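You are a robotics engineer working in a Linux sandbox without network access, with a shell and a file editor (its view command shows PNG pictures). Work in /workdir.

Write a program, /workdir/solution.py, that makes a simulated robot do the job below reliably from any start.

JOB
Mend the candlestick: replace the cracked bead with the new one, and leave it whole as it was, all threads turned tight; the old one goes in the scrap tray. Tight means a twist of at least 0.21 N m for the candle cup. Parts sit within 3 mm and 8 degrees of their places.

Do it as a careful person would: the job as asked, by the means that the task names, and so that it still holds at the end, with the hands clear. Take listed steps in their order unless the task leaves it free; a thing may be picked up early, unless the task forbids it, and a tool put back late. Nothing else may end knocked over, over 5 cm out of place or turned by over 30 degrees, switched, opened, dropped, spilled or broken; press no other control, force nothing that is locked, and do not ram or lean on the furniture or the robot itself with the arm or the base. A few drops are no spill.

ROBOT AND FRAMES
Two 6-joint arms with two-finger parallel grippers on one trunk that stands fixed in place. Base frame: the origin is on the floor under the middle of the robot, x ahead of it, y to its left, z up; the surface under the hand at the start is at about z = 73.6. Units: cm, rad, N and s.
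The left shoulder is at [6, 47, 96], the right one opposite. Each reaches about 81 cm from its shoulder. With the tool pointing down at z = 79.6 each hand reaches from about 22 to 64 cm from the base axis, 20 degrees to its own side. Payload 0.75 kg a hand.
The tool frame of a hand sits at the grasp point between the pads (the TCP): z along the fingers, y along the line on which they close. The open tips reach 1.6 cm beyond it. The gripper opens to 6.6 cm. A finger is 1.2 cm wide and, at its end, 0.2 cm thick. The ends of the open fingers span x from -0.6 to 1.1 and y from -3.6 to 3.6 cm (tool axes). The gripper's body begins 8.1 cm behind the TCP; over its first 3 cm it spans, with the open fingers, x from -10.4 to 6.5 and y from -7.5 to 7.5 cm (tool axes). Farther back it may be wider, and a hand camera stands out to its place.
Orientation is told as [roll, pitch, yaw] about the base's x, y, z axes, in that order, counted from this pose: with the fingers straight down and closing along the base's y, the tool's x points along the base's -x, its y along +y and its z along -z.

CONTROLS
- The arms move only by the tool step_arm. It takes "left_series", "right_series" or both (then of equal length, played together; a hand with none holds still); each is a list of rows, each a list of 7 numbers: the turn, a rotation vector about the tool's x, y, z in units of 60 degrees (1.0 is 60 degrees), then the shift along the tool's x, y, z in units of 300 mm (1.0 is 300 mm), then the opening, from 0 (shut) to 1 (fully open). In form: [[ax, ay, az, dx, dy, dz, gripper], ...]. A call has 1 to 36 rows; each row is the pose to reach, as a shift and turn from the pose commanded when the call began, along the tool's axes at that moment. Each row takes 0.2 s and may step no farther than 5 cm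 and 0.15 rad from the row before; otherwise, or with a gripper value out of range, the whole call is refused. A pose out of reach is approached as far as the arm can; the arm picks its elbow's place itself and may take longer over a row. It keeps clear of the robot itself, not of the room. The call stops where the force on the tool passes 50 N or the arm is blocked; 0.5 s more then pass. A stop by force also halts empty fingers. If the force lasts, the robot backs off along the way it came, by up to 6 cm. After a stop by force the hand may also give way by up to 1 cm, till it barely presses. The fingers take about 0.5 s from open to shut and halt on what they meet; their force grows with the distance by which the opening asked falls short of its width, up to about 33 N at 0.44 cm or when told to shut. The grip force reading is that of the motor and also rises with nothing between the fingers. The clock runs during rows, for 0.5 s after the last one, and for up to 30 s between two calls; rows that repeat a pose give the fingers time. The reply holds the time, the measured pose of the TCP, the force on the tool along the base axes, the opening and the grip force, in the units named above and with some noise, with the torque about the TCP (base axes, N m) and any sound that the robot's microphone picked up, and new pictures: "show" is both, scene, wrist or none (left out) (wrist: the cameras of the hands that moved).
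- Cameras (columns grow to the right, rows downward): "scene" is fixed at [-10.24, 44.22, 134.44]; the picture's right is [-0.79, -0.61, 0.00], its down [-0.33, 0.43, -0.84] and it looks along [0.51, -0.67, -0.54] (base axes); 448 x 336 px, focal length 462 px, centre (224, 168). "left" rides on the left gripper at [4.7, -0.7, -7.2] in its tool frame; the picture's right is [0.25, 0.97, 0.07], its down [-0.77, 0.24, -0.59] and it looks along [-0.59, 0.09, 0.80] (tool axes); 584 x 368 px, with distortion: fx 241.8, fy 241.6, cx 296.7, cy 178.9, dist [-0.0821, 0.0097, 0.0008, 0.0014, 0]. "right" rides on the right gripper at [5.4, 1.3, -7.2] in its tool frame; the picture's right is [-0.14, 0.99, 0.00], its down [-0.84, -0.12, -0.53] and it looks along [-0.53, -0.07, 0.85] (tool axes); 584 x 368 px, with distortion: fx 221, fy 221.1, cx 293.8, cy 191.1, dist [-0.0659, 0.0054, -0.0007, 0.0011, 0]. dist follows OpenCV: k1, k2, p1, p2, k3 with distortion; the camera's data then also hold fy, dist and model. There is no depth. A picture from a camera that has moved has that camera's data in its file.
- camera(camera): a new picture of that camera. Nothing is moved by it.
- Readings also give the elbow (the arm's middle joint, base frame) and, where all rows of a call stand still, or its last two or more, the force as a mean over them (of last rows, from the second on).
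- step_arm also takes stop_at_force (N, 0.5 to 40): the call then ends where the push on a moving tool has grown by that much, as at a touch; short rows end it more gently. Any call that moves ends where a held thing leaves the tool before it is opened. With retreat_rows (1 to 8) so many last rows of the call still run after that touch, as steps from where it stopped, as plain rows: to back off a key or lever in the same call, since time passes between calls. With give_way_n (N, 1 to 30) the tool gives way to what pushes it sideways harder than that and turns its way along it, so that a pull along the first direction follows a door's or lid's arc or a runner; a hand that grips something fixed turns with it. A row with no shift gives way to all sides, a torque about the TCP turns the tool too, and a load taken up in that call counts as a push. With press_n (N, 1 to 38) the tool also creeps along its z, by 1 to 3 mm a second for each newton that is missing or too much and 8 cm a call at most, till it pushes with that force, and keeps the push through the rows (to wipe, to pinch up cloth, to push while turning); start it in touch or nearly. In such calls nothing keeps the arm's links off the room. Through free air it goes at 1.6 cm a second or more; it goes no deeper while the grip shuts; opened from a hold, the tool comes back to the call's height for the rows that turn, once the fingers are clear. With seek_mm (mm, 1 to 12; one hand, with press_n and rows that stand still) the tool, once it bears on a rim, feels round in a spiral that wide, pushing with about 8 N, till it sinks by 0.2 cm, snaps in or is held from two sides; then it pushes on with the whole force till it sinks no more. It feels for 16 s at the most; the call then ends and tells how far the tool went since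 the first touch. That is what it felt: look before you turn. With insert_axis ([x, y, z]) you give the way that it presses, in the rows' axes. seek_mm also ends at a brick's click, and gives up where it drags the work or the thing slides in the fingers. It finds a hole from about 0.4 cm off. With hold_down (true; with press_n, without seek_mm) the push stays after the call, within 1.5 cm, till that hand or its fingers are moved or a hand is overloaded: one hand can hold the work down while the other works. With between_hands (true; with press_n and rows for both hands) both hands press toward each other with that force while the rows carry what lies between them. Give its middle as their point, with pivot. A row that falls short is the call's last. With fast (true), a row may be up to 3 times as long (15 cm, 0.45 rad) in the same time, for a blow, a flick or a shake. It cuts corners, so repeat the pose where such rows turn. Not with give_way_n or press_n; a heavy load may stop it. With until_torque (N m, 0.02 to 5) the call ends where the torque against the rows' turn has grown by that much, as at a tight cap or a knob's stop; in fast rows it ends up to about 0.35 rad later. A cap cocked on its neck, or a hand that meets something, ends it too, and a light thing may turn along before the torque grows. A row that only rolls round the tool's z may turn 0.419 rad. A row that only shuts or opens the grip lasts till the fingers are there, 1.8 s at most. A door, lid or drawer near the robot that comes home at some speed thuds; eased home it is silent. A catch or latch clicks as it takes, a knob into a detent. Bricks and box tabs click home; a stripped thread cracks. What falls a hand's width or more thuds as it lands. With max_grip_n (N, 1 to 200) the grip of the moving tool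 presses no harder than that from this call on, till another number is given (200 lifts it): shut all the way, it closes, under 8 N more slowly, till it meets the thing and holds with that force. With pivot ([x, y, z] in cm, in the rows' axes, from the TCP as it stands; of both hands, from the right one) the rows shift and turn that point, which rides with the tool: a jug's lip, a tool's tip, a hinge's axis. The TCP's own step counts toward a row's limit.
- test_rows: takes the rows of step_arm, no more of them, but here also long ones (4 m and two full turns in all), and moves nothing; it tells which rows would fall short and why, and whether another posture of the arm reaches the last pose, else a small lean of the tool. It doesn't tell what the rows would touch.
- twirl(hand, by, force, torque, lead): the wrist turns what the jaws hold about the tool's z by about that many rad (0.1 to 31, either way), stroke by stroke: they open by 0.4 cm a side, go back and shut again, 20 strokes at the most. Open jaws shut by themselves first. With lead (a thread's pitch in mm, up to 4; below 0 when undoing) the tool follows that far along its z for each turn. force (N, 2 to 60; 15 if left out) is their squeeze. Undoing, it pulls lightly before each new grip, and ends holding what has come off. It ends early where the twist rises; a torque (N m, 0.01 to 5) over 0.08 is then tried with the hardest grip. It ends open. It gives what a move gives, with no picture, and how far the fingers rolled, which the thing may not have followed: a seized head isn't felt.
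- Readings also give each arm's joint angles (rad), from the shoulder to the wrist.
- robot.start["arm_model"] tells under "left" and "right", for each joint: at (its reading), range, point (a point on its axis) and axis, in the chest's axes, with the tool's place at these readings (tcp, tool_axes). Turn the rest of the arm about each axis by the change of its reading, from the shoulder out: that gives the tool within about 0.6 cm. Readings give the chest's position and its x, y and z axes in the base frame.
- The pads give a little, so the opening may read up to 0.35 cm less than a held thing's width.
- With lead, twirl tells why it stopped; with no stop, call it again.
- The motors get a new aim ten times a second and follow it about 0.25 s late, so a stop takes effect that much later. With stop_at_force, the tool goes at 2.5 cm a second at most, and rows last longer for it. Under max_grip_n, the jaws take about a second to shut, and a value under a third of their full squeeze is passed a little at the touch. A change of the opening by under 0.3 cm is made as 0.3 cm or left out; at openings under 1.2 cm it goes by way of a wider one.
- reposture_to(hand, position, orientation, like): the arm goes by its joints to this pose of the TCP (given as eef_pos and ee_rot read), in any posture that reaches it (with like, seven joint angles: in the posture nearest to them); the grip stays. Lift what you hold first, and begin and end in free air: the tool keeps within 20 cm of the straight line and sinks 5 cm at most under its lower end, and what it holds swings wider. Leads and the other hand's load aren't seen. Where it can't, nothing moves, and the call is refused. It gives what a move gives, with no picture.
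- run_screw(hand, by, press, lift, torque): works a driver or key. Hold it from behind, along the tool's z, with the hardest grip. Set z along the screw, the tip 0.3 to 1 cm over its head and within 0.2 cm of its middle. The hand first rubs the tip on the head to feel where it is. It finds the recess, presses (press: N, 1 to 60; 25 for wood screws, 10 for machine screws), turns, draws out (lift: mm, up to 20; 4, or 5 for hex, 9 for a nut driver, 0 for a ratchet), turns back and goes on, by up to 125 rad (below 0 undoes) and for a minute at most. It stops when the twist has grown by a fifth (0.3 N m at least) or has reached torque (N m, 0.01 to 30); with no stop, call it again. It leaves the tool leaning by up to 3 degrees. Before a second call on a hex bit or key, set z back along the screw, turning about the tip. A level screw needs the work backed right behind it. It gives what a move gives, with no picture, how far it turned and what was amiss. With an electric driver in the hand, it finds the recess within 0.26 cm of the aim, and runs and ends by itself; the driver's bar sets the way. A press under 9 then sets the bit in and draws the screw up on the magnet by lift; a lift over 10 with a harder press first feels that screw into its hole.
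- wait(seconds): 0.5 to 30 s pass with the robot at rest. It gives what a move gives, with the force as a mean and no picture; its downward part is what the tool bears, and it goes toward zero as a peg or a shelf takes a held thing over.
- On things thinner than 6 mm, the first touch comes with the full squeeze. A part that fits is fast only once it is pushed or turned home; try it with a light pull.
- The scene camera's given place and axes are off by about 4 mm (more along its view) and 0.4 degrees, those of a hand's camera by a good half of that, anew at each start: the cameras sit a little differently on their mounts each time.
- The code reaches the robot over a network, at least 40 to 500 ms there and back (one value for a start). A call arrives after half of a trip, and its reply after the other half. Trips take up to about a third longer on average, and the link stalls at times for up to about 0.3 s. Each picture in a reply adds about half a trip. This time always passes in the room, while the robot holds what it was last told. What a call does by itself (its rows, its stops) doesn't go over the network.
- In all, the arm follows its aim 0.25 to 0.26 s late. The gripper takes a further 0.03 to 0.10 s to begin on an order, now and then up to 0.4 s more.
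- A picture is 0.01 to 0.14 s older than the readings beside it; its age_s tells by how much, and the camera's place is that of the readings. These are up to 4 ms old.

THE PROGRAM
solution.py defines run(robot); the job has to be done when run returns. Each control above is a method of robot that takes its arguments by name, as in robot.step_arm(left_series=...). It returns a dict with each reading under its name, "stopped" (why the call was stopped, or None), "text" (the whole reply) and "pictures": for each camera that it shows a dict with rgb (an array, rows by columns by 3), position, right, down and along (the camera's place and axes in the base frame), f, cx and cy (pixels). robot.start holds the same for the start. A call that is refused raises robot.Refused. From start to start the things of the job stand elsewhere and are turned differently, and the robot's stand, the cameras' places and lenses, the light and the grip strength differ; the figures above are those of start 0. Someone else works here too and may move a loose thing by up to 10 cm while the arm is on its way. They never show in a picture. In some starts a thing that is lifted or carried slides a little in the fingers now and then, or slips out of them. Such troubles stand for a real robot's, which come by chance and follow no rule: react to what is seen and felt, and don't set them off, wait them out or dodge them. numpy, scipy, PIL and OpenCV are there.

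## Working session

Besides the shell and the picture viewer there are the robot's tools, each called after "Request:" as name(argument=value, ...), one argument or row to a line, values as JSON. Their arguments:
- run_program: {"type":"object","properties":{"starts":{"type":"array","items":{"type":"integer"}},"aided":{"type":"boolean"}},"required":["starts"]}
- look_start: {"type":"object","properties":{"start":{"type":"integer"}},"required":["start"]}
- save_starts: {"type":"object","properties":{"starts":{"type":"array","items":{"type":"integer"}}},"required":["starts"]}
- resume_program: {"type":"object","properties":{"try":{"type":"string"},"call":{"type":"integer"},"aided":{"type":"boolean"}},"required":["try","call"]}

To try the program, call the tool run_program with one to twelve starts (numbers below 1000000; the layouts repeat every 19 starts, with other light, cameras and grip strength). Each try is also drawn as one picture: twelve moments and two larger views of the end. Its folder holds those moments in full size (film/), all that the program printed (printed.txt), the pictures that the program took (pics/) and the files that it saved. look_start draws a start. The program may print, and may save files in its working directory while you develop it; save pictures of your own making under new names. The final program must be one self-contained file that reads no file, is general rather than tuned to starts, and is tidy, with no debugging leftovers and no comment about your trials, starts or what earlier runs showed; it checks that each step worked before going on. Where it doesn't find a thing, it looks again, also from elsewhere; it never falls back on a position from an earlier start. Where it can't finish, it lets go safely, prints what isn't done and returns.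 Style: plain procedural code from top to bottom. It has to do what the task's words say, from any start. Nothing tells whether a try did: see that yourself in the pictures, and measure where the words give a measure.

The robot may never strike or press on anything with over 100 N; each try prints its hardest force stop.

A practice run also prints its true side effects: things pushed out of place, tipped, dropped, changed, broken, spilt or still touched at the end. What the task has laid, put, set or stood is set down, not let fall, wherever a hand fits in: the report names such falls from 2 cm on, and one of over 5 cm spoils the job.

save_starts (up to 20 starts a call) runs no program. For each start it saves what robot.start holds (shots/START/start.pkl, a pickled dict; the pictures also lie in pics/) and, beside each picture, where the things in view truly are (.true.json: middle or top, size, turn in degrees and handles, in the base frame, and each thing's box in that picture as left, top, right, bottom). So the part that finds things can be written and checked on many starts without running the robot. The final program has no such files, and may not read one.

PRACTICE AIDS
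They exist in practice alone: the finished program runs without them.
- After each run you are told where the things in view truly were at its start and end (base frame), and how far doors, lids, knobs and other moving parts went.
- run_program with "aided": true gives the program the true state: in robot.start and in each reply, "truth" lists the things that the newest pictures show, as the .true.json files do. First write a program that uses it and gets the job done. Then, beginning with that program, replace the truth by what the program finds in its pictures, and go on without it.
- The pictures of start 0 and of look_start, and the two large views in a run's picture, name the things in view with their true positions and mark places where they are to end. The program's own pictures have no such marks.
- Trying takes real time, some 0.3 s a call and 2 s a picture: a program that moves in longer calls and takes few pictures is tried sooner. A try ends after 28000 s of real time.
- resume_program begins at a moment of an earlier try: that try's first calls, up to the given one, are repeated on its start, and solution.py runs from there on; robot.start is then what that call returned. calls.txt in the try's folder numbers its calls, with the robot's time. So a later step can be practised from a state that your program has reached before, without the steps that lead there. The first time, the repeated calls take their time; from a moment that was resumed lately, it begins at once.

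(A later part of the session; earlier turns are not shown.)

```bash
cd /workdir && wc -l src/*.py exp/log.py && cat src/a_base.py src/c_move.py
```

```text
  137 src/a_base.py
  236 src/b_see.py
  145 src/c_move.py
  134 src/d_survey.py
  132 src/e_find.py
   80 src/f_plan.py
  176 src/g_handle.py
  126 src/h_job.py
   47 exp/log.py
 1213 total
"""Mend the candlestick: swap the cracked bead for the new one and screw the cup tight again."""
import cv2
import numpy as np
from scipy.optimize import least_squares
from scipy.spatial.transform import Rotation

HANDS = ("left", "right")
JOINTS = [0, 1, 3, 4, 5, 6]
UP = np.array([0.0, 0.0, 1.0])
TOOL_DOWN = np.diag([-1.0, 1.0, -1.0])
CIRCLE = np.array([[np.cos(angle), np.sin(angle), 0] for angle in np.radians(range(0, 360, 5))])
GRID = np.moveaxis(np.mgrid[12:72:0.4, -44:44:0.4], 0, -1)
BENCH = 74.5
OPENING = 6.6
HOLD = np.array([0.15, 0.0, 0.55])
TWIST = 0.3

# Solids of revolution: colour and (radius, height) profile in cm, at scale 1.
SHAPES = {
    "foot": ("brass", [(4.95, 0.5), (1.1, 2.0)]),
    "spacer": ("brass", [(1.3, -0.4), (1.3, 0.4)]),
    "blue": ("blue", [(1.0, -1.39), (1.36, -1.14), (1.54, -0.64), (1.6, 0), (1.54, 0.64), (1.36, 1.14), (1.0, 1.39)]),
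    "orange": ("orange", [(0.8, -1.6), (1.5, -1.12), (1.98, -0.35), (1.98, 0.35), (1.5, 1.12), (0.8, 1.6)]),
    "cup": ("brass", [(1.1, -2.0), (1.5, -1.55), (1.5, 1.7)]),
    "lip": ("brass", [(1.69, 1.75), (1.69, 1.95)]),
}
PARTS = {
    "cracked bead": dict(shapes=["orange"], seat=8.38, half=1.6, radius=1.98, level=1),
    "new bead": dict(shapes=["orange"], seat=8.38, half=1.6, radius=1.98, level=1),
    "blue bead": dict(shapes=["blue"], seat=11.37, half=1.39, radius=1.6, level=2),
    "cup": dict(shapes=["cup", "lip"], seat=14.76, half=2.0, radius=1.5, level=3),
}
# The candlestick's solids with their heights, with none to all three of the upper parts on the rod.
WHOLE = [("foot", 0.0), ("spacer", 3.5), ("blue", 5.38), ("orange", 8.38), ("blue", 11.37),
         ("cup", 14.76), ("lip", 14.76)]
STACKS = [WHOLE[:3], WHOLE[:4], WHOLE[:5], WHOLE]
ROD_TOP = 13.8

arms = {}
world = {}


def require(condition, trouble):
    if not condition:
        raise RuntimeError(trouble)


# ---------------------------------------------------------------- geometry

def norm(v):
    return np.linalg.norm(v, axis=-1)


def unit(v):
    return v / (norm(v)[..., None] + 1e-12)


def turn(rotation):
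    return cv2.Rodrigues(np.array(rotation, float))[0]


def rotvec(matrix):
    return Rotation.from_matrix(matrix).as_rotvec()


def nearest_rotation(matrix):
    u, _, vt = np.linalg.svd(matrix)
    return u @ vt


def across(axis):
    """Two unit vectors square to the axis and to each other."""
    first = unit(np.cross(axis, np.eye(3)[np.argmin(np.abs(axis))]))
    return np.array([first, np.cross(axis, first)])


def forward(hand, q, jacobian=False):
    """Tool position and axes at true joint angles q."""
    arm = arms[hand]
    rot, shift, axes, points = np.eye(3), arm["shift"], [], []
    for axis, point, angle in zip(arm["axes"], arm["points"], q - arm["at"]):
        axes.append(rot @ axis)
        points.append(rot @ point + shift)
        rot = rot @ turn(axis * angle)
        shift = points[-1] - rot @ point
    tcp = rot @ arm["tcp"] + shift
    if jacobian:
        return tcp, rot @ arm["tool"], np.vstack([np.cross(axes, tcp - np.array(points)).T, np.transpose(axes)])
    return tcp, rot @ arm["tool"]


def inverse(hand, tcp, tool, q, shoulder=True):
    """True joint angles nearest to q that put the tool at this pose, or as near to it as the arm reaches."""
    low, high = arms[hand]["limits"].T + [[0.08], [-0.08]]
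    low[[2, 4]] = arms[hand]["straight"] + 0.3, 0.22
    lever = np.repeat([1, 20 if shoulder else 2], 3)
    for _ in range(60):
        at, axes, jacobian = forward(hand, q, True)
        error = np.r_[tcp - at, rotvec(tool @ axes.T)] * lever
        jacobian = jacobian * lever[:, None] * [1, shoulder, 1, 1, 1, 1]
        for _ in range(2):
            step = np.linalg.solve(jacobian.T @ jacobian + 0.05 * np.eye(6), jacobian.T @ error)
            jacobian[:, :5] *= ((q > low) | (step > 0))[:5]
        q = q + step * 0.3 / max(0.3, np.abs(step).max())
        q = np.r_[np.clip(q, low, high)[:5], (q[5] + np.pi) % (2 * np.pi) - np.pi]
        if np.abs(step).max() < 1e-5:
            break
    return np.clip(q, low, high)


def joints(reply, hand):
    return np.array(reply[hand + "_joint angles"])[JOINTS]


def set_up(robot):
    start = robot.start
    world.update(robot=robot, reply=start, scale=0.96, bench=BENCH, height=24.0, loose={}, rim=np.zeros((0, 3)))
    for hand in HANDS:
        model, picture = start["arm_model"][hand], start["pictures"][hand]
        chest = np.array(start["chest position"])
        tool = Rotation.from_euler("xyz", start[hand + "_ee_rot"]).as_matrix() @ TOOL_DOWN
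        at, axes, points = (np.array(model[key])[JOINTS] for key in ("at", "axis", "point"))
        upper, lower = points[2] - points[1], points[4] - points[2]
        arms[hand] = dict(
            at=at, axes=unit(axes), points=points + chest, limits=np.array(model["range"])[JOINTS],
            tcp=model["tcp"] + chest, tool=nearest_rotation(np.transpose(model["tool_axes"])),
            length=norm(upper) + norm(lower), hand=norm(model["tcp"] - points[4]),
            straight=at[2] - np.arccos(unit(upper) @ unit(lower)),
            eye=tool.T @ (picture["position"] - np.array(start[hand + "_eef_pos"])),
            eye_axes=tool.T @ nearest_rotation(np.transpose([picture[key] for key in ("right", "down", "along")])),
            focal=np.array([picture["f"], picture.get("fy", picture["f"])]),
            centre=np.array([picture["cx"], picture["cy"]]), dist=np.array(picture.get("dist", np.zeros(5)), float),
            white=np.array([1.05, 1.02, 0.93]), hues=(26.0, 43.0), offset=np.zeros(6), shift=np.zeros(3),
            aim=joints(start, hand), lead=np.array([[-2, -30, -6, -3, -4, -3], [2, 0, 6, 3, 4, 3]]) / 1000,
            grip=1.0, load=None, parked=False)


# ---------------------------------------------------------------- motion

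def angles(hand):
    return joints(world["reply"], hand) + arms[hand]["offset"]


def pose(hand):
    return forward(hand, angles(hand))


def push(hand):
    """How hard the hand presses down, from the shoulder's torque alone, which leaves out the other joints' friction."""
    lever = forward(hand, angles(hand), True)[2][:, 1]
    reply = world["reply"]
    return (lever[:3] @ reply[hand + "_contact_force"] + 100 * lever[3:] @ reply[hand + "_torque"]) / lever[2]


def distance(hand, point):
    return norm(point[..., :2] - arms[hand]["points"][1][:2])


def nearer(point):
    return min(HANDS, key=lambda hand: distance(hand, point))


def outward(hand, point):
    """Level unit vector from the hand's shoulder toward the point."""
    return unit((point - arms[hand]["points"][1]) * [1, 1, 0])


def stance(hand, point, spin=0.0, lean=0.0):
    """Tool axes over a point: fingers down, spun from the arm's plane, then leaning camera down (degrees)."""
    out = outward(hand, point)
    upright = turn(UP * np.arctan2(out[1], out[0])) @ TOOL_DOWN
    return upright @ turn(np.radians([0, 0, spin])) @ turn(np.radians([0, -lean, 0]))


def play(hand, rows, aim, **options):
    """Play rows that end at these joint aims, and check that the load is still between the fingers."""
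    arm = arms[hand]
    rows = np.c_[rows, np.full(len(rows), arm["grip"])].tolist()
    reply = world["reply"] = world["robot"].step_arm(**{hand + "_series": rows}, **options)
    arm["aim"] = joints(reply, hand) if reply["stopped"] else aim
    if arm["load"] and reply[hand + "_width"] < 2.0:
        name, arm["load"] = arm["load"]["name"], None
        raise RuntimeError(f"the {name} slipped out of the fingers")
    require(not reply["stopped"] or "until_torque" in options, reply["stopped"])
    return reply


def send(hand, aims, **options):
    """Pass through a list of joint aims."""
    for first in range(0, len(aims), 36):
        batch = aims[first:first + 36]
        tcp, tool = forward(hand, arms[hand]["aim"])
        rows = [np.r_[rotvec(tool.T @ axes) / np.radians(60), tool.T @ (at - tcp) / 30]
                for at, axes in (forward(hand, aim) for aim in batch)]
        play(hand, rows, batch[-1], **options)


def hold_still(hand, rows, **options):
    return play(hand, np.zeros((rows, 6)), arms[hand]["aim"], **options)


def set_grip(hand, opening):
    arms[hand]["grip"] = min(opening / OPENING, 1.0)
    return hold_still(hand, 5)[hand + "_width"]


def roll(hand, angle, step=0.3, **options):
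    """Turn the wrist alone; above 0 is clockwise seen from above."""
    count = min(int(abs(angle) / step) + 1, 36)
    rows = np.outer(np.arange(1, count + 1) / count, [0, 0, angle / np.radians(60), 0, 0, 0])
    return play(hand, rows, arms[hand]["aim"] + [0, 0, 0, 0, 0, angle], **options)


def move(hand, tcp, tool, step=2.5):
    """Go along a line, `step` cm a row. Each joint's aim leads by what that joint has been lagging in that direction;
    the shoulder sticks most and sits out small moves."""
    arm, start = arms[hand], angles(hand)
    end = inverse(hand, tcp, tool, start, False)
    at, axes = forward(hand, end)
    shoulder = norm(at - tcp) > 0.02 or norm(rotvec(tool @ axes.T)) > 0.012
    end = inverse(hand, tcp, tool, start, shoulder)
    here, there, swing = forward(hand, start)[0], forward(hand, end)[0], end - start
    turning = np.abs(swing[[0, 3, 5]]).sum() + abs(swing[[1, 2, 4]].sum())
    count = int(max(norm(there - here) / step, turning / 0.1)) + 1
    aims, way, turned = [], np.zeros(6), start
    for share in np.arange(count + 1) / count:
        q = start + max(share, 0.5 / count) * swing
        q = inverse(hand, here + max(share, 0.5 / count) * (there - here), forward(hand, q)[1], q, shoulder)
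        moving = np.abs(q - turned) > [0.0005, 0.002, 0.002, 0.004, 0.0015, 0.004]
        way, turned = np.where(moving, np.sign(q - turned), way), np.where(moving, q, turned)
        led = q - arm["offset"] + np.where(way > 0, arm["lead"][1], arm["lead"][0])
        aims.append(np.where(way, led, np.clip(arm["aim"], *(q - arm["offset"] + arm["lead"]))))
    send(hand, aims + aims[-1:])
    if abs(push(hand)) < 6:
        short = np.clip(end - angles(hand), -0.015, 0.015) * np.abs(way)
        arm["lead"] = np.sort(arm["lead"] + short * (0.25 + np.outer([-0.12, 0.12], way)), axis=0)


def settle(hand, tcp, tool, tries=4):
    """Correct until the tool rests close to the pose."""
    for _ in range(tries):
        at, axes = pose(hand)
        if norm((tcp - at)[:2]) < 0.12 and abs(tcp[2] - at[2]) < 0.25 and norm(rotvec(tool @ axes.T)) < 0.025:
            break
        move(hand, tcp, tool, 0.5)


def rise(hand, height, step=0.2):
    """Lift straight up by at least about this height; slowly, since the tool swerves at speed."""
    tcp, tool = pose(hand)
    for _ in range(3):
        move(hand, tcp + height * UP, tool, step)
        if pose(hand)[0][2] > tcp[2] + height - 0.5:
            break


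def cross_to(hand, tcp, tool):
    """Go up, across above everything on the bench, and down to the pose."""
    level = world["bench"] + world["height"]
    at, axes = pose(hand)
    if norm((tcp - at)[:2]) > 2 or norm(rotvec(tool @ axes.T)) > 0.2:
        if at[2] < level - 1.5:
            move(hand, np.r_[at[:2], level], axes, 1.5)
        if tcp[2] < level - 1.5:
            move(hand, np.r_[tcp[:2], level], tool)
    move(hand, tcp, tool, 2.5 if tcp[2] >= level - 1.5 else 1.2)


def park(hand):
    if not arms[hand]["parked"]:
        place = np.r_[arms[hand]["points"][1][:2] * [1, 0.9] + [32, 0], world["bench"] + 29]
        cross_to(hand, place, stance(hand, place))
        arms[hand]["parked"] = True


def travel(hand, tcp, tool):
    """Go to the pose, with the other hand out of the way."""
    park(HANDS[hand == "left"])
    arms[hand]["parked"] = False
    cross_to(hand, tcp, tool)
```

```bash
cd /workdir && cat src/g_handle.py src/h_job.py
```

```text
# ---------------------------------------------------------------- handling

def pinch(hand, name):
    width = set_grip(hand, 0)
    require(-0.6 < width - 2 * size(name, "radius") < 0.3, f"the fingers didn't close on the {name}")


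def take_hold(hand, name, thing):
    """Shut the fingers on the part, and note how it sits in them."""
    pinch(hand, name)
    tcp, tool = pose(hand)
    arms[hand]["load"] = dict(name=name, at=(thing["at"] - tcp) @ tool * [1, 0, 1], axis=thing["axis"] @ tool)
    world["loose"].pop(name, None)
    look(hand)


def let_go(hand, height=4.0, gap=1.4):
    """Ease off, open the fingers and draw them up clear of the part."""
    arm = arms[hand]
    move(hand, *pose(hand))
    arm["load"] = None
    set_grip(hand, world["reply"][hand + "_width"] + gap)
    rise(hand, height, 0.3)
    arm["grip"] = 1.0


def aim_load(hand, centre, tool):
    """The tool pose that brings the middle of the carried part to this place."""
    return centre - tool @ arms[hand]["load"]["at"], tool


def lower(hand, centre, tool):
    """Let the carried part down slowly, till its middle is at this place or something bears it."""
    for _ in range(14):
        height = carried(hand)["at"][2] - centre[2]
        if height < 0.08 or push(hand) > 6:
            break
        move(hand, *aim_load(hand, centre + max(height - 2.0, height / 2 - 0.4) * UP, tool), 0.2)
    return carried(hand)["at"][2] - centre[2]


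def pick_up(hand, name, tool):
    """Close in on a loose part, measuring it again on the way, and lift it."""
    thing = world["loose"][name]
    travel(hand, thing["at"] - tool @ HOLD + 9 * UP, tool)
    for height, step in ((4.5, 0.8), (0.5, 0.4), (0.0, 0.3), (None, None)):
        thing = fit([without(look(hand), world["stick"], 1)], thing, (0.5, 0.05, 0.003))
        require(thing["match"] > 0.4, f"the {name} isn't where it lay")
        if step:
            move(hand, thing["at"] - tool @ HOLD + height * UP, tool, step)
    settle(hand, thing["at"] - tool @ HOLD, tool)
    take_hold(hand, name, thing)
    rise(hand, 3.0, 0.6)


def set_down(hand, centre, tool):
    """Stand the carried part on the felt."""
    name = arms[hand]["load"]["name"]
    travel(hand, *aim_load(hand, centre + 11 * UP, tool))
    view = look(hand)
    pixels = project(view, np.r_[centre[:2], world["bench"]] + np.array([0.7 * CIRCLE, 1.4 * CIRCLE, 2.1 * CIRCLE]))
    taken = np.mean(sample((1 - view["grey"]) * view["free"], pixels)) > 0.25
    if taken:
        world["room"] = world["room"][norm(world["room"] - centre[:2]) > 5]
    require(not taken, f"the place for the {name} isn't free")
    move(hand, *aim_load(hand, centre + 2.5 * UP, tool), 1.0)
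    require(lower(hand, centre, tool) < 1.0, f"the {name} doesn't reach the felt")
    world["loose"][name] = carried(hand)
    let_go(hand)


def reach_for_rod(hand, name, tool):
    """Bring the open fingers down round the topmost part on the rod."""
    seat = size(name, "seat")
    travel(hand, world["stick"]["at"] + (world["height"] - 1) * UP, tool)
    for height in (seat + 4.0, seat + 0.5):
        move(hand, see_stick(look(hand)) + height * UP - tool @ HOLD, tool, 0.5)
    settle(hand, see_stick(look(hand)) + seat * UP - tool @ HOLD, tool)


def lift_off(hand, name):
    """Take the part between the open fingers and draw it up off the rod."""
    stick = see_stick(look(hand))
    thing = part(name, stick + size(name, "seat") * UP)
    if name == "cup":
        thing = fit([look(hand)], thing, (0.01, 0.5, 0.003))
    take_hold(hand, name, thing)
    set_stack(PARTS[name]["level"] - 1)
    tool, clear = pose(hand)[1], on_rod(name)[1]
    for _ in range(10):
        height = carried(hand)["at"][2]
        if height > clear[2]:
            return
        move(hand, *aim_load(hand, np.r_[clear[:2], height + 1.6], tool), 0.2)
        foot = fit([look(hand)], world["stick"], (0.3, 2.0, 0.003))
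        if foot["match"] > 0.4 and foot["at"][2] > stick[2] + 0.6:
            break
    lower(hand, thing["at"], tool)
    set_stack(PARTS[name]["level"])
    let_go(hand)
    raise RuntimeError(f"the {name} doesn't come off the rod")


def thread(hand, tool):
    """Guide the carried part's hole over the rod's tip, and let the part down on its seat."""
    name = arms[hand]["load"]["name"]
    tip = (world["scale"] * ROD_TOP + size(name, "half")) * UP
    tool = turn(np.cross(tool @ arms[hand]["load"]["axis"], UP)) @ tool
    travel(hand, *aim_load(hand, world["stick"]["at"] + tip + 3.5 * UP, tool))
    for nudge in [0 * UP, *(0.22 * CIRCLE[[0, 36, 18, 54]] @ tool.T * [1, 1, 0])]:
        touches = 0
        for _ in range(14):
            goal = see_stick(look(hand)) + tip + nudge
            gap = carried(hand)["at"] - goal
            if gap[2] < -0.5 and norm(gap[:2]) < 0.6:
                rest = lower(hand, np.r_[carried(hand)["at"][:2], on_rod(name)[0][2]], tool)
                if rest < 0.7:
                    set_stack(PARTS[name]["level"])
                    return
                break
            touches += push(hand) > 5
            if touches > 2:
                break
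            sink = max(gap[2] / 2, 0.5) if norm(gap[:2]) < 0.15 or gap[2] > 1.2 else 0.0
            move(hand, *aim_load(hand, goal + (gap[2] - sink) * UP, tool), 0.25)
        rise(hand, goal[2] + 1.2 - carried(hand)["at"][2])
    raise RuntimeError(f"the {name} doesn't go on the rod")


# ---------------------------------------------------------------- the cup's thread

def press(hand, force):
    """Bear down through the cup, so that the foot can't turn on the felt."""
    for _ in range(14):
        if push(hand) > force:
            return
        send(hand, [arms[hand]["aim"] + [0, 0.008 * share, 0, 0, 0, 0] for share in (0.5, 1, 1)])
    raise RuntimeError("the cup gives way under the hand")


def grip_cup(hand, spin, force):
    """Open, wind the wrist to this spin, centre the wrist's axis on the rod, and grip the cup again."""
    move(hand, *pose(hand))
    arms[hand]["load"] = None
    set_grip(hand, 5.8)
    tcp = pose(hand)[0]
    tool = stance(hand, tcp, spin)
    roll(hand, inverse(hand, tcp, tool, angles(hand))[5] - angles(hand)[5], 0.4)
    settle(hand, see_stick(look(hand)) + (size("cup", "seat") + 0.7) * UP, tool)
    pinch(hand, "cup")
    press(hand, force)


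def twist(hand):
    """The torque against a clockwise turn, as a mean at rest."""
    return np.mean([hold_still(hand, 3)[hand + "_torque"][2] for _ in range(2)])


def tighten(hand):
    """Screw the cup down until the twist, over and above the wrist's own friction, has reached its mark."""
    grip_cup(hand, -160, 0)
    idle = []
    for _ in range(10):
        grip_cup(hand, -150, 7)
        if roll(hand, 5.2, 0.15, until_torque=0.15)["stopped"] or twist(hand) > np.median(idle or [0.1]) + 0.12:
            grip_cup(hand, -60, 17)
            for _ in range(14):
                press(hand, 16)
                roll(hand, 0.08, 0.04)
                if twist(hand) > np.median(idle or [0.1]) + TWIST:
                    return
        else:
            idle.append(twist(hand))
    raise RuntimeError("the cup doesn't come tight")


# ---------------------------------------------------------------- the steps of the job

def work_on_stick():
    """See what is on the rod; a candlestick that no hand reaches from straight above is drawn a little nearer."""
    count = find_stick()
    at = world["stick"]["at"]
    hand = nearer(at)
    if distance(hand, at) > 57:
        name, tool = ("new bead", "new bead", "blue bead", "cup")[count], stance(hand, at, 0, 15)
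        reach_for_rod(hand, name, tool)
        pinch(hand, name)
        goal = pose(hand)[0] - (distance(hand, at) - 56.3) * outward(hand, at)
        move(hand, goal + 0.4 * UP, tool, 0.15)
        settle(hand, goal, tool)
        let_go(hand)
        count = find_stick()
    return hand, count


def put_aside(hand):
    name, (tcp, tool) = arms[hand]["load"]["name"], pose(hand)
    centre, lean = free_spot(name, hand), -np.degrees(np.arctan(arms[hand]["load"]["axis"][0] / -arms[hand]["load"]["axis"][2]))
    options = grips(hand, name, [centre], range(-150, 151, 30), [np.clip(lean, -30, 40)])
    require(options, f"there is no room to put the {name} down")
    set_down(hand, centre, min(options, key=lambda option: option[0])[1])


def shift_part(name):
    """Stand a loose part, as upright as it can be got, where the working hand can take it."""
    thing, spots = world["loose"][name], {hand: free_spot(name, hand) for hand in HANDS}
    cost, hand, pick, put = min((plan(hand, name, thing["axis"], [thing["at"]], [spots[hand]], 0.5) for hand in HANDS),
                                key=lambda option: option[0])
    require(cost < np.inf, f"no hand gets at the {name}")
    pick_up(hand, name, pick)
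    set_down(hand, spots[hand], put)


def take_off(name):
    hand, count = work_on_stick()
    if count >= PARTS[name]["level"]:
        reach_for_rod(hand, name, stance(hand, world["stick"]["at"]))
        if name == "cup":
            for force in (16, 3, 3, 3, 3, 3):
                grip_cup(hand, 150, force)
                roll(hand, -5.2)
            grip_cup(hand, 0, -10)
            set_grip(hand, OPENING)
        lift_off(hand, name)
        put_aside(hand)


def scrap(name):
    tray = find_tray()
    _, count = work_on_stick()
    thing = part(name, on_rod(name)[0]) if count else find_part(name)
    if not in_tray(thing["at"]):
        starts, centre = on_rod(name) if count else [thing["at"]], resting(name, tray)
        cost, hand, pick, put = min((plan(hand, name, thing["axis"], starts, [centre], 0.05) for hand in HANDS),
                                    key=lambda option: option[0])
        require(cost < np.inf, "no hand reaches both the bead and the tray")
        if count:
            reach_for_rod(hand, name, pick)
            lift_off(hand, name)
        else:
            pick_up(hand, name, pick)
        require(norm(find_tray() - tray) < 1.0, "the tray has moved")
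        travel(hand, *aim_load(hand, centre + 5 * UP, put))
        require(lower(hand, centre, put) < 1.2, f"the {name} doesn't reach the tray's floor")
        world["loose"][name] = carried(hand)
        let_go(hand, gap=0.8)
        require(in_tray(find_part(name)["at"]), f"the {name} isn't in the tray")


def put_on(name):
    hand, count = work_on_stick()
    if count < PARTS[name]["level"]:
        for _ in range(5):
            thing = find_part(name)
            cost, _, pick, put = plan(hand, name, thing["axis"], [thing["at"]], on_rod(name), 5)
            if cost < 12:
                break
            shift_part(name)
        require(cost < 12, f"the {name} can't be got upright within reach")
        pick_up(hand, name, pick)
        thread(hand, put)
        let_go(hand, on_rod(name)[1][2] + 3 - pose(hand)[0][2])
        require(find_stick() == PARTS[name]["level"], f"the {name} isn't on the rod")


def screw_down(name):
    hand, count = work_on_stick()
    reach_for_rod(hand, name, stance(hand, world["stick"]["at"]))
    tighten(hand)
    let_go(hand, 5)


def recover():
    """Put down what a hand still carries, and get the fingers clear."""
    for hand in HANDS:
        if arms[hand]["load"]:
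            find_stick()
            put_aside(hand)
        elif arms[hand]["grip"] < 1:
            let_go(hand)


def run(robot):
    set_up(robot)
    steps = [("find the candlestick", survey), ("unscrew the cup", take_off, "cup"),
             ("take off the upper blue bead", take_off, "blue bead"),
             ("put the cracked bead in the tray", scrap, "cracked bead"), ("thread the new bead", put_on, "new bead"),
             ("thread the blue bead", put_on, "blue bead"), ("put the cup on", put_on, "cup"),
             ("tighten the cup", screw_down, "cup")]
    failures = 0
    while steps and failures < 6:
        title, step, *arguments = steps[0]
        try:
            recover()
            step(*arguments)
            steps, failures = steps[1:], 0
        except (RuntimeError, robot.Refused) as trouble:
            print(f"Trying to {title}: {trouble}.")
            failures += 1
    for hand in HANDS:
        park(hand)
    print("Not done: " + ", ".join(step[0] for step in steps) + "." if steps else "The candlestick is mended.")
```

```bash
cd /workdir && cat src/b_see.py src/d_survey.py
```

```text
# ---------------------------------------------------------------- pictures

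def ramp(x, low, high):
    return np.clip((x - low) / (high - low), 0, 1)


def make_view(reply, hand):
    view = dict(hand=hand, q=joints(reply, hand), width=reply[hand + "_width"],
                rgb=reply["pictures"][hand]["rgb"].astype(np.float32))
    place_camera(view)
    classify(view)
    return view


def place_camera(view):
    arm = arms[view["hand"]]
    view["tcp"], view["tool"] = forward(view["hand"], view["q"] + arm["offset"])
    view["eye"], view["axes"] = view["tcp"] + view["tool"] @ arm["eye"], view["tool"] @ arm["eye_axes"]


def lens(hand, points):
    """Pixels of points given in the camera's own axes."""
    arm = arms[hand]
    k1, k2, p1, p2, k3 = arm["dist"]
    depth = np.maximum(points[..., 2], 0.4 * norm(points[..., :2]))
    x, y = points[..., 0] / depth, points[..., 1] / depth
    r = x * x + y * y
    gain = 1 + r * (k1 + r * (k2 + r * k3))
    bent = [x * gain + 2 * p1 * x * y + p2 * (r + 2 * x * x), y * gain + 2 * p2 * x * y + p1 * (r + 2 * y * y)]
    return np.stack(bent, -1) * arm["focal"] + arm["centre"]


def project(view, points):
    return lens(view["hand"], (points - view["eye"]) @ view["axes"])


def ray(view, pixels):
    arm = arms[view["hand"]]
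    bent = (np.reshape(pixels, (-1, 1, 2)) - arm["centre"]) / arm["focal"]
    flat = cv2.undistortPointsIter(bent, np.eye(3), arm["dist"], None, None, (3, 30, 1e-7))[:, 0]
    return np.squeeze(unit(np.c_[flat, np.ones(len(flat))]) @ view["axes"].T)


def on_level(view, pixels, z):
    rays = ray(view, pixels)
    return view["eye"] + rays * (z - view["eye"][2]) / np.minimum(rays[..., 2:], -0.05)


def sample(image, pixels):
    """Values of the image at a two-dimensional array of pixels, zero outside."""
    return cv2.remap(image, pixels.astype(np.float32), None, cv2.INTER_LINEAR)


def cover(mask, pixels, border):
    hull = cv2.convexHull(np.round(pixels).astype(np.int32))
    cv2.fillConvexPoly(mask, hull, 0)
    cv2.polylines(mask, [hull], True, 0, border)


def finger_edges(width, side, back):
    """Front outer, front inner, rear inner and rear outer edge of a finger, `back` cm behind its tip."""
    tips = np.array([[0.76, 0.28, 1.6], [0.76, 0.0, 1.6], [-0.2, 0.0, 1.6], [-0.2, 0.28, 1.6]])
    slopes = np.array([[0.209, 0.417, -1], [0.17, 0.0, -1], [-0.354, 0.097, -1], [-0.209, 0.417, -1]])
    return (tips[:, None] + [0, width / 2, 0] + slopes[:, None] * np.reshape(back, (-1, 1))) * [1, side, 1]


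def classify(view):
    """Add to the view how much each pixel looks like each material, and which pixels the fingers leave free."""
    arm = arms[view["hand"]]
    balanced = cv2.GaussianBlur(view["rgb"] / arm["white"].astype(np.float32), (0, 0), 0.8)
    hue, sat, value = cv2.split(cv2.cvtColor(balanced, cv2.COLOR_RGB2HSV))
    hue = (hue + 60) % 360 - 60
    orange, brass = arm["hues"]
    split, lit = (orange + brass) / 2, ramp(value * sat, 8, 16)
    view["blue"] = lit * ramp(sat, 0.28, 0.48) * ramp(np.abs(hue - 232), 35, 20)
    view["orange"] = lit * ramp(sat, 0.5, 0.72) * ramp(hue, orange - 14, orange - 9) * ramp(hue, split + 3, split - 2)
    view["brass"] = lit * ramp(sat, 0.28, 0.5) * ramp(hue, split - 6, split - 1) * ramp(hue, brass + 25, brass + 15)
    view["red"] = lit * ramp(sat, 0.3, 0.45) * ramp(hue, -35, -25) * ramp(hue, orange - 8, orange - 13)
    view["grey"] = ramp(sat, 0.26, 0.16) * ramp(value, 22, 32)
    view["hue"] = hue
    free = np.zeros(hue.shape, np.float32)
    free[4:-4, 4:-4] = 1
    for side in (-1, 1):
        corners = finger_edges(view["width"], side, [0, 1.5, 3, 4.5, 6, 7.5]).reshape(-1, 3)
        cover(free, lens(view["hand"], (corners - arm["eye"]) @ arm["eye_axes"]), 7)
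    view["free"] = free


def locate_camera(hand, views):
    """Correct the camera's place on the hand by where the open fingertips show."""
    arm = arms[hand]
    grey = np.mean([view["rgb"].max(2) for view in views], axis=0)
    points, tangents = [], []
    for side in (-1, 1):
        outer, front, rear, _ = finger_edges(6.6, side, np.linspace(0, 2.6, 12))
        for line in (outer[:0:-1], np.linspace(front[0], rear[0], 14)[3:-3], rear[1:]):
            points += list(line)
            tangents += [side * unit(line[1] - line[0])] * len(line)
    points, tangents = (points - arm["eye"]) @ arm["eye_axes"], tangents @ arm["eye_axes"]
    normals = unit(lens(hand, points + 0.01 * tangents) - lens(hand, points)) @ [[0, 1], [-1, 0]]
    grid = np.mgrid[-0.8:0.81:0.08, -0.8:0.81:0.08, -1.4:1.41:0.2].reshape(3, -1).T
    pixels, soft = lens(hand, points - grid[:, None]), cv2.GaussianBlur(np.log(grey + 20), (0, 0), 1.2)
    contrast = np.clip(sample(soft, pixels + 2 * normals) - sample(soft, pixels - 2 * normals), -0.7, 0.7)
    error = grid[contrast.mean(1).argmax()]
    for reach in (4, 2.5):
        steps, pixels = np.arange(-reach, reach + 0.1, 0.25), lens(hand, points - error)
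        line = pixels[:, None] + normals[:, None] * steps[:, None]
        slope = sample(grey, line + normals[:, None]) - sample(grey, line - normals[:, None])
        weight = np.maximum(slope - 0.6 * slope.max(1, keepdims=True), 1e-9)
        found = pixels + normals * (weight @ steps / weight.sum(1))[:, None]
        error = least_squares(lambda e: ((lens(hand, points - e) - found) * normals).sum(1), error,
                              loss="soft_l1", f_scale=0.3).x
    arm["eye"] = arm["eye"] + arm["eye_axes"] @ error


# ---------------------------------------------------------------- outlines

def body(parts, at, axis=UP):
    return dict(parts=list(parts), at=np.array(at, float), axis=np.array(axis, float))


def part(name, at, axis=UP):
    return body([(shape, 0.0) for shape in PARTS[name]["shapes"]], at, axis)


def size(name, measure):
    return world["scale"] * PARTS[name][measure]


def surface(name, base, axis):
    circle = CIRCLE[:, :2] @ across(axis)
    return np.vstack([radius * circle + (base + height) * axis for radius, height in SHAPES[name][1]])


def outline(view, thing):
    """Visible outline of a thing: points (relative to its base, at scale 1), picture normals, part numbers."""
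    solids = [surface(name, height, thing["axis"]) for name, height in thing["parts"]]
    images = [project(view, thing["at"] + world["scale"] * points) for points in solids]
    depths = [norm(thing["at"] + world["scale"] * points.mean(0) - view["eye"]) for points in solids]
    colours, found = [SHAPES[name][0] for name, _ in thing["parts"]], []
    for number, (points, pixels) in enumerate(zip(solids, images)):
        free = view["free"].copy()
        for other, image in enumerate(images):
            if other != number and (depths[other] < depths[number] or colours[other] == colours[number]):
                cover(free, image, 3)
        hull = cv2.convexHull(pixels.astype(np.float32), returnPoints=False).ravel()
        ahead = np.roll(hull, -1)
        sides = pixels[ahead] - pixels[hull]
        length = np.r_[0, np.cumsum(norm(sides))]
        share, side = np.modf(np.interp(np.arange(0, length[-1] - 0.01, 2.5), length, np.arange(len(length))))
        side = side.astype(int)
        rim = points[hull[side]] + share[:, None] * (points[ahead[side]] - points[hull[side]])
        seen = sample(free, project(view, thing["at"] + world["scale"] * rim)[None])[0] > 0.99
        found.append((rim[seen], unit(sides[side][seen]) @ [[0, -1], [1, 0]], np.full(seen.sum(), number)))
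    return [np.concatenate(column) for column in zip(*found)]


def without(view, thing, first=0):
    """The view with the thing's solids, from the given one on, taken out of its free pixels."""
    free = view["free"].copy()
    for name, base in thing["parts"][first:]:
        cover(free, project(view, thing["at"] + world["scale"] * surface(name, base, thing["axis"])), 9)
    return dict(view, free=free)


def find_edges(view, thing, reach):
    """Search within `reach` pixels of the expected outline for where each part's colour ends."""
    points, normals, numbers = outline(view, thing)
    edges = dict(view=view, points=points, normals=normals, pixels=normals, numbers=numbers, expected=numbers)
    if not len(points):
        return edges
    pixels = project(view, thing["at"] + world["scale"] * points)
    steps = np.arange(-reach - 4, reach + 4.1, 0.5)
    line = pixels[:, None] + normals[:, None] * steps[:, None]
    like = np.zeros(line.shape[:2])
    for number in set(numbers):
        like[numbers == number] = sample(view[SHAPES[thing["parts"][number][0]][0]], line[numbers == number])
    total = np.cumsum(like, axis=1) - like / 2
    drop = (2 * total[:, 8:-8] - total[:, :-16] - total[:, 16:]) / 8
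    best = (drop * (1 - 0.3 * (steps[8:-8] / reach) ** 2)).argmax(1)
    pixels = pixels + normals * steps[8:-8][best, None]
    steps = np.arange(-3, 3.1, 0.5)
    for _ in range(2):
        colour = sample(view["rgb"], pixels[:, None] + normals[:, None] * steps[:, None])
        colour = colour - 0.6 * colour.mean(2, keepdims=True)
        inner, outer = colour[:, :2].mean(1), colour[:, -2:].mean(1)
        slope = -np.diff(np.einsum("ntc,nc->nt", colour, unit(inner - outer)), axis=1)
        weight = np.maximum(slope - 0.4 * slope.max(1, keepdims=True), 1e-9)
        pixels = pixels + normals * (weight @ (steps[1:] - 0.25) / weight.sum(1))[:, None]
    good = (drop.max(1) > 0.25) & (sample(view["free"], pixels[None])[0] > 0.99)
    return dict(edges, points=points[good], normals=normals[good], pixels=pixels[good], numbers=numbers[good])


def misfit(edges, at, tilt=np.eye(3)):
    pixels = project(edges["view"], at + world["scale"] * edges["points"] @ tilt.T)
    return ((pixels - edges["pixels"]) * edges["normals"]).sum(1)


def solve(residuals, spread, tolerance, rounds=3):
    """Robust least squares from zero: residuals(x) gives pixel errors and prior terms, spread the size of each unknown."""
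    x = np.zeros(len(spread))
    for _ in range(rounds):
        errors, priors = residuals(x)
        weight = np.r_[1 / np.sqrt(1 + (errors / tolerance) ** 2) / (2 * tolerance), np.ones(len(priors))]
        now = np.r_[errors, priors]
        slopes = np.transpose([(np.concatenate(residuals(x + step)) - now) * 1e3 for step in np.diag(spread) / 1e3])
        x = x - spread * np.linalg.lstsq(slopes * weight[:, None], now * weight, rcond=None)[0]
    return x


def fit(views, guess, spread=(1.0, 0.2, 0.003), reaches=(10, 6, 3, 2)):
    """Move the thing till its outline lies on the pictures; spread: expected error sideways, in height, in tilt."""
    thing = dict(guess)
    spread = np.array(spread)[[0, 0, 1, 2, 2]]
    for reach in reaches:
        edges = [find_edges(view, thing, reach) for view in views]
        sideways = across(thing["axis"])
        so_far = np.r_[thing["at"] - guess["at"], sideways @ np.cross(guess["axis"], thing["axis"])]
        x = solve(lambda x: (np.concatenate([misfit(e, thing["at"] + x[:3], turn(x[3:] @ sideways)) for e in edges]),
                             (so_far + x) / spread), spread, reach / 4)
        thing.update(at=thing["at"] + x[:3], axis=turn(x[3:] @ sideways) @ thing["axis"])
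    edges = [find_edges(view, thing, 3) for view in views]
    count = len(thing["parts"])
    hits = sum(np.bincount(e["numbers"][np.abs(misfit(e, thing["at"])) < 1.2], minlength=count) for e in edges)
    expected = sum(np.bincount(e["expected"], minlength=count) for e in edges)
    closeness = sum(np.exp(-misfit(e, thing["at"]) ** 2).sum() for e in edges) / (expected.sum() + 6)
    return dict(thing, match=hits.sum() / (expected.sum() + 6), matches=hits / (expected + 2), closeness=closeness)


def blobs(view, colour, smallest=25):
    """Centres of the patches of a colour, largest first."""
    mask = (view[colour] * view["free"] > 0.5).astype(np.uint8)
    _, _, stats, centres = cv2.connectedComponentsWithStats(cv2.morphologyEx(mask, cv2.MORPH_OPEN, np.ones((3, 3))))
    return [centres[i] for i in 1 + np.argsort(-stats[1:, 4]) if stats[i, 4] >= smallest]


# ---------------------------------------------------------------- survey

def spot_candlestick(view, parts, spread):
    """The candlestick, made of these solids, anywhere in a picture, or None."""
    best = dict(match=0.45)
    for colour, seat in parts[2:5][::-1]:
        for pixel in blobs(view, colour)[:5]:
            height = world["scale"] * seat
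            bead = on_level(view, pixel, world["bench"] + height)
            for stretch in (1.0, 0.85, 1.15) if spread[1] > 1 else (1.0,):
                guess = body(parts, view["eye"] + stretch * (bead - view["eye"]) - height * UP)
                if best["match"] < 0.7 and 15 < guess["at"][0] < 68 and abs(guess["at"][1]) < 40:
                    found = fit([view], guess, spread, (12, 10, 8, 5, 3, 2))
                    stands = abs(found["at"][2] - world["bench"]) < 2.5 * spread[1] and found["axis"][2] > 0.97
                    if stands and found["match"] > best["match"]:
                        best = found
    return best if "at" in best else None


def learn_colours(hand, sightings):
    """Take this camera's grey from the felt round the foot, and its orange and brass from the candlestick."""
    def gather(layer, radius, height):
        values = []
        for view, thing in sightings:
            pixels = project(view, thing["at"] + world["scale"] * (radius * CIRCLE + height * thing["axis"]))[None]
            values += list(sample(view[layer], pixels)[sample(view["free"], pixels) > 0.99])
        return np.array(values)

    felt = np.vstack([gather("rgb", radius, 0) for radius in (6.0, 6.5, 7.0)]) + 1
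    arms[hand]["white"] = np.median(felt / felt.mean(1, keepdims=True), axis=0)
    for view, _ in sightings:
        classify(view)
    arms[hand]["hues"] = np.median(gather("hue", 0.8, 7.8)), np.median(gather("hue", 3.8, 1.0))
    for view, _ in sightings:
        classify(view)


def calibrate(sightings):
    """Joint offsets of the arms, and the candlestick's place and scale, from (view, fitted candlestick) pairs."""
    spread = np.r_[np.tile([0.02, 0.012, 0.012, 0.06, 0.04, 0.06, 0.4, 0.4, 0.3], 2), 5, 5, 5, 0.04]
    usual = np.r_[np.zeros(18), np.median([thing["at"] for _, thing in sightings], 0), 0.96]

    def apply(x):
        for i, hand in enumerate(HANDS):
            arms[hand].update(offset=x[9 * i:9 * i + 6], shift=x[9 * i + 6:9 * i + 9])
        world.update(stick=body(WHOLE, x[18:21]), scale=x[21])
        for view, _ in sightings:
            place_camera(view)
        return np.concatenate([misfit(e, x[18:21], tilt) for e, tilt in zip(edges, tilts)]), 3 * (x - usual) / spread

    edges = [find_edges(view, thing, 2) for view, thing in sightings]
    tilts = [turn(np.cross(thing["axis"], UP)) for _, thing in sightings]
    state = usual
    for tolerance in (20, 2, 0.7):
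        state = state + solve(lambda x: apply(state + x), spread, tolerance)
        apply(state)
        edges = [find_edges(view, world["stick"], min(tolerance + 2, 8)) for view, _ in sightings]
        tilts = [np.eye(3)] * len(edges)
    return [np.sum(np.abs(misfit(e, world["stick"]["at"])) < 1.5) / (len(e["expected"]) + 1) for e in edges]


def sweep(hands):
    """Views of the whole bench."""
    for hand in hands:
        side = 1 if hand == "left" else -1
        for x, y, spin, lean in [(34, 12, -50, 0), (32, 6, 20, 0), (42, 8, -30, 15), (44, 24, -60, 0),
                                 (34, 28, 10, 0), (36, 16, 100, 0)]:
            place = np.array([x, side * y, world["bench"] + 26])
            travel(hand, place, stance(hand, place, side * spin, lean))
            yield look(hand)


def look_at(hand, point, spin=0.0, back=4.0, height=None):
    """Look at a point from above and behind, going no farther than the arm reaches."""
    tcp = np.r_[point[:2], world["bench"] + (height or world["height"])] + back * stance(hand, point, spin)[:, 0]
    out, excess = outward(hand, tcp), max(distance(hand, tcp) - 53, 0)
    lean = min(excess / 40, 0.35)
    travel(hand, tcp - (excess - 20 * lean) * out, turn(lean * np.cross(out, UP)) @ stance(hand, point, spin))
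    return look(hand)


def survey():
    """Find the candlestick, calibrate both arms on it, and map the board."""
    rough = (3.0, 3.0, 0.08)
    views = [make_view(world["reply"], hand) for hand in HANDS]
    seen = [stick for stick in (spot_candlestick(view, WHOLE, rough) for view in views) if stick]
    seen = seen or [next(filter(None, (spot_candlestick(view, WHOLE, rough) for view in sweep(HANDS))), None)]
    require(seen[0], "the candlestick isn't to be seen")
    place, sightings = max(seen, key=lambda stick: stick["match"])["at"], []
    for hand in sorted(HANDS, key=lambda hand: -distance(hand, place)):
        taken = [look_at(hand, place, spin, back, height)
                 for spin, back, height in [(0, 20, 25), (-45, 15, 24), (45, 15, 24), (0, 11, 24)]]
        if hand == nearer(place):
            taken += [look_at(hand, place, spin, 4, 24) for spin in (-120, 120)]
        locate_camera(hand, taken)
        for view in taken:
            place_camera(view)
            classify(view)
        found = [pair for pair in ((view, spot_candlestick(view, WHOLE, rough)) for view in taken) if pair[1]]
        require(len(found) >= 2, f"the {hand} camera doesn't make out the candlestick")
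        learn_colours(hand, found)
        sightings += [(view, fit([view], stick, rough, (5, 3, 2))) for view, stick in found]
        views += taken
    require(min(calibrate(sightings)) > 0.4, "the views of the candlestick disagree")
    world["bench"] = world["stick"]["at"][2]
    for view in views:
        place_camera(view)
        classify(view)
    map_board(views)
    spot_tray(views)
    spot_part("new bead", views)


def chart(views, layer, height):
    """For each cell of the plan, at this height over the board: how far the views agree on a material there."""
    points = np.dstack([GRID, np.full(GRID.shape[:2], world["bench"] + height)])
    total, count = 0, 0.01
    for view in views:
        pixels, free = project(view, points), without(view, world["stick"], 1)["free"]
        total, count = total + sample(view[layer] * free, pixels), count + sample(free, pixels)
    return total / count


def map_board(views):
    """The outline of the felt round the candlestick, and the cells well inside it."""
    felt = (chart(views, "grey", 0.0) > 0.6).astype(np.uint8)
    _, labels = cv2.connectedComponents(cv2.erode(felt, np.ones((5, 5))))
    around = labels[(norm(GRID - world["stick"]["at"][:2]) < 8) & (labels > 0)]
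    require(len(around), "no free felt is to be seen round the candlestick")
    felt = (labels == np.bincount(around).argmax()).astype(np.uint8)
    world["board"] = cv2.convexHull(GRID[felt > 0].astype(np.float32))
    world["room"] = GRID[cv2.distanceTransform(felt, cv2.DIST_L2, 5) > 5]
```

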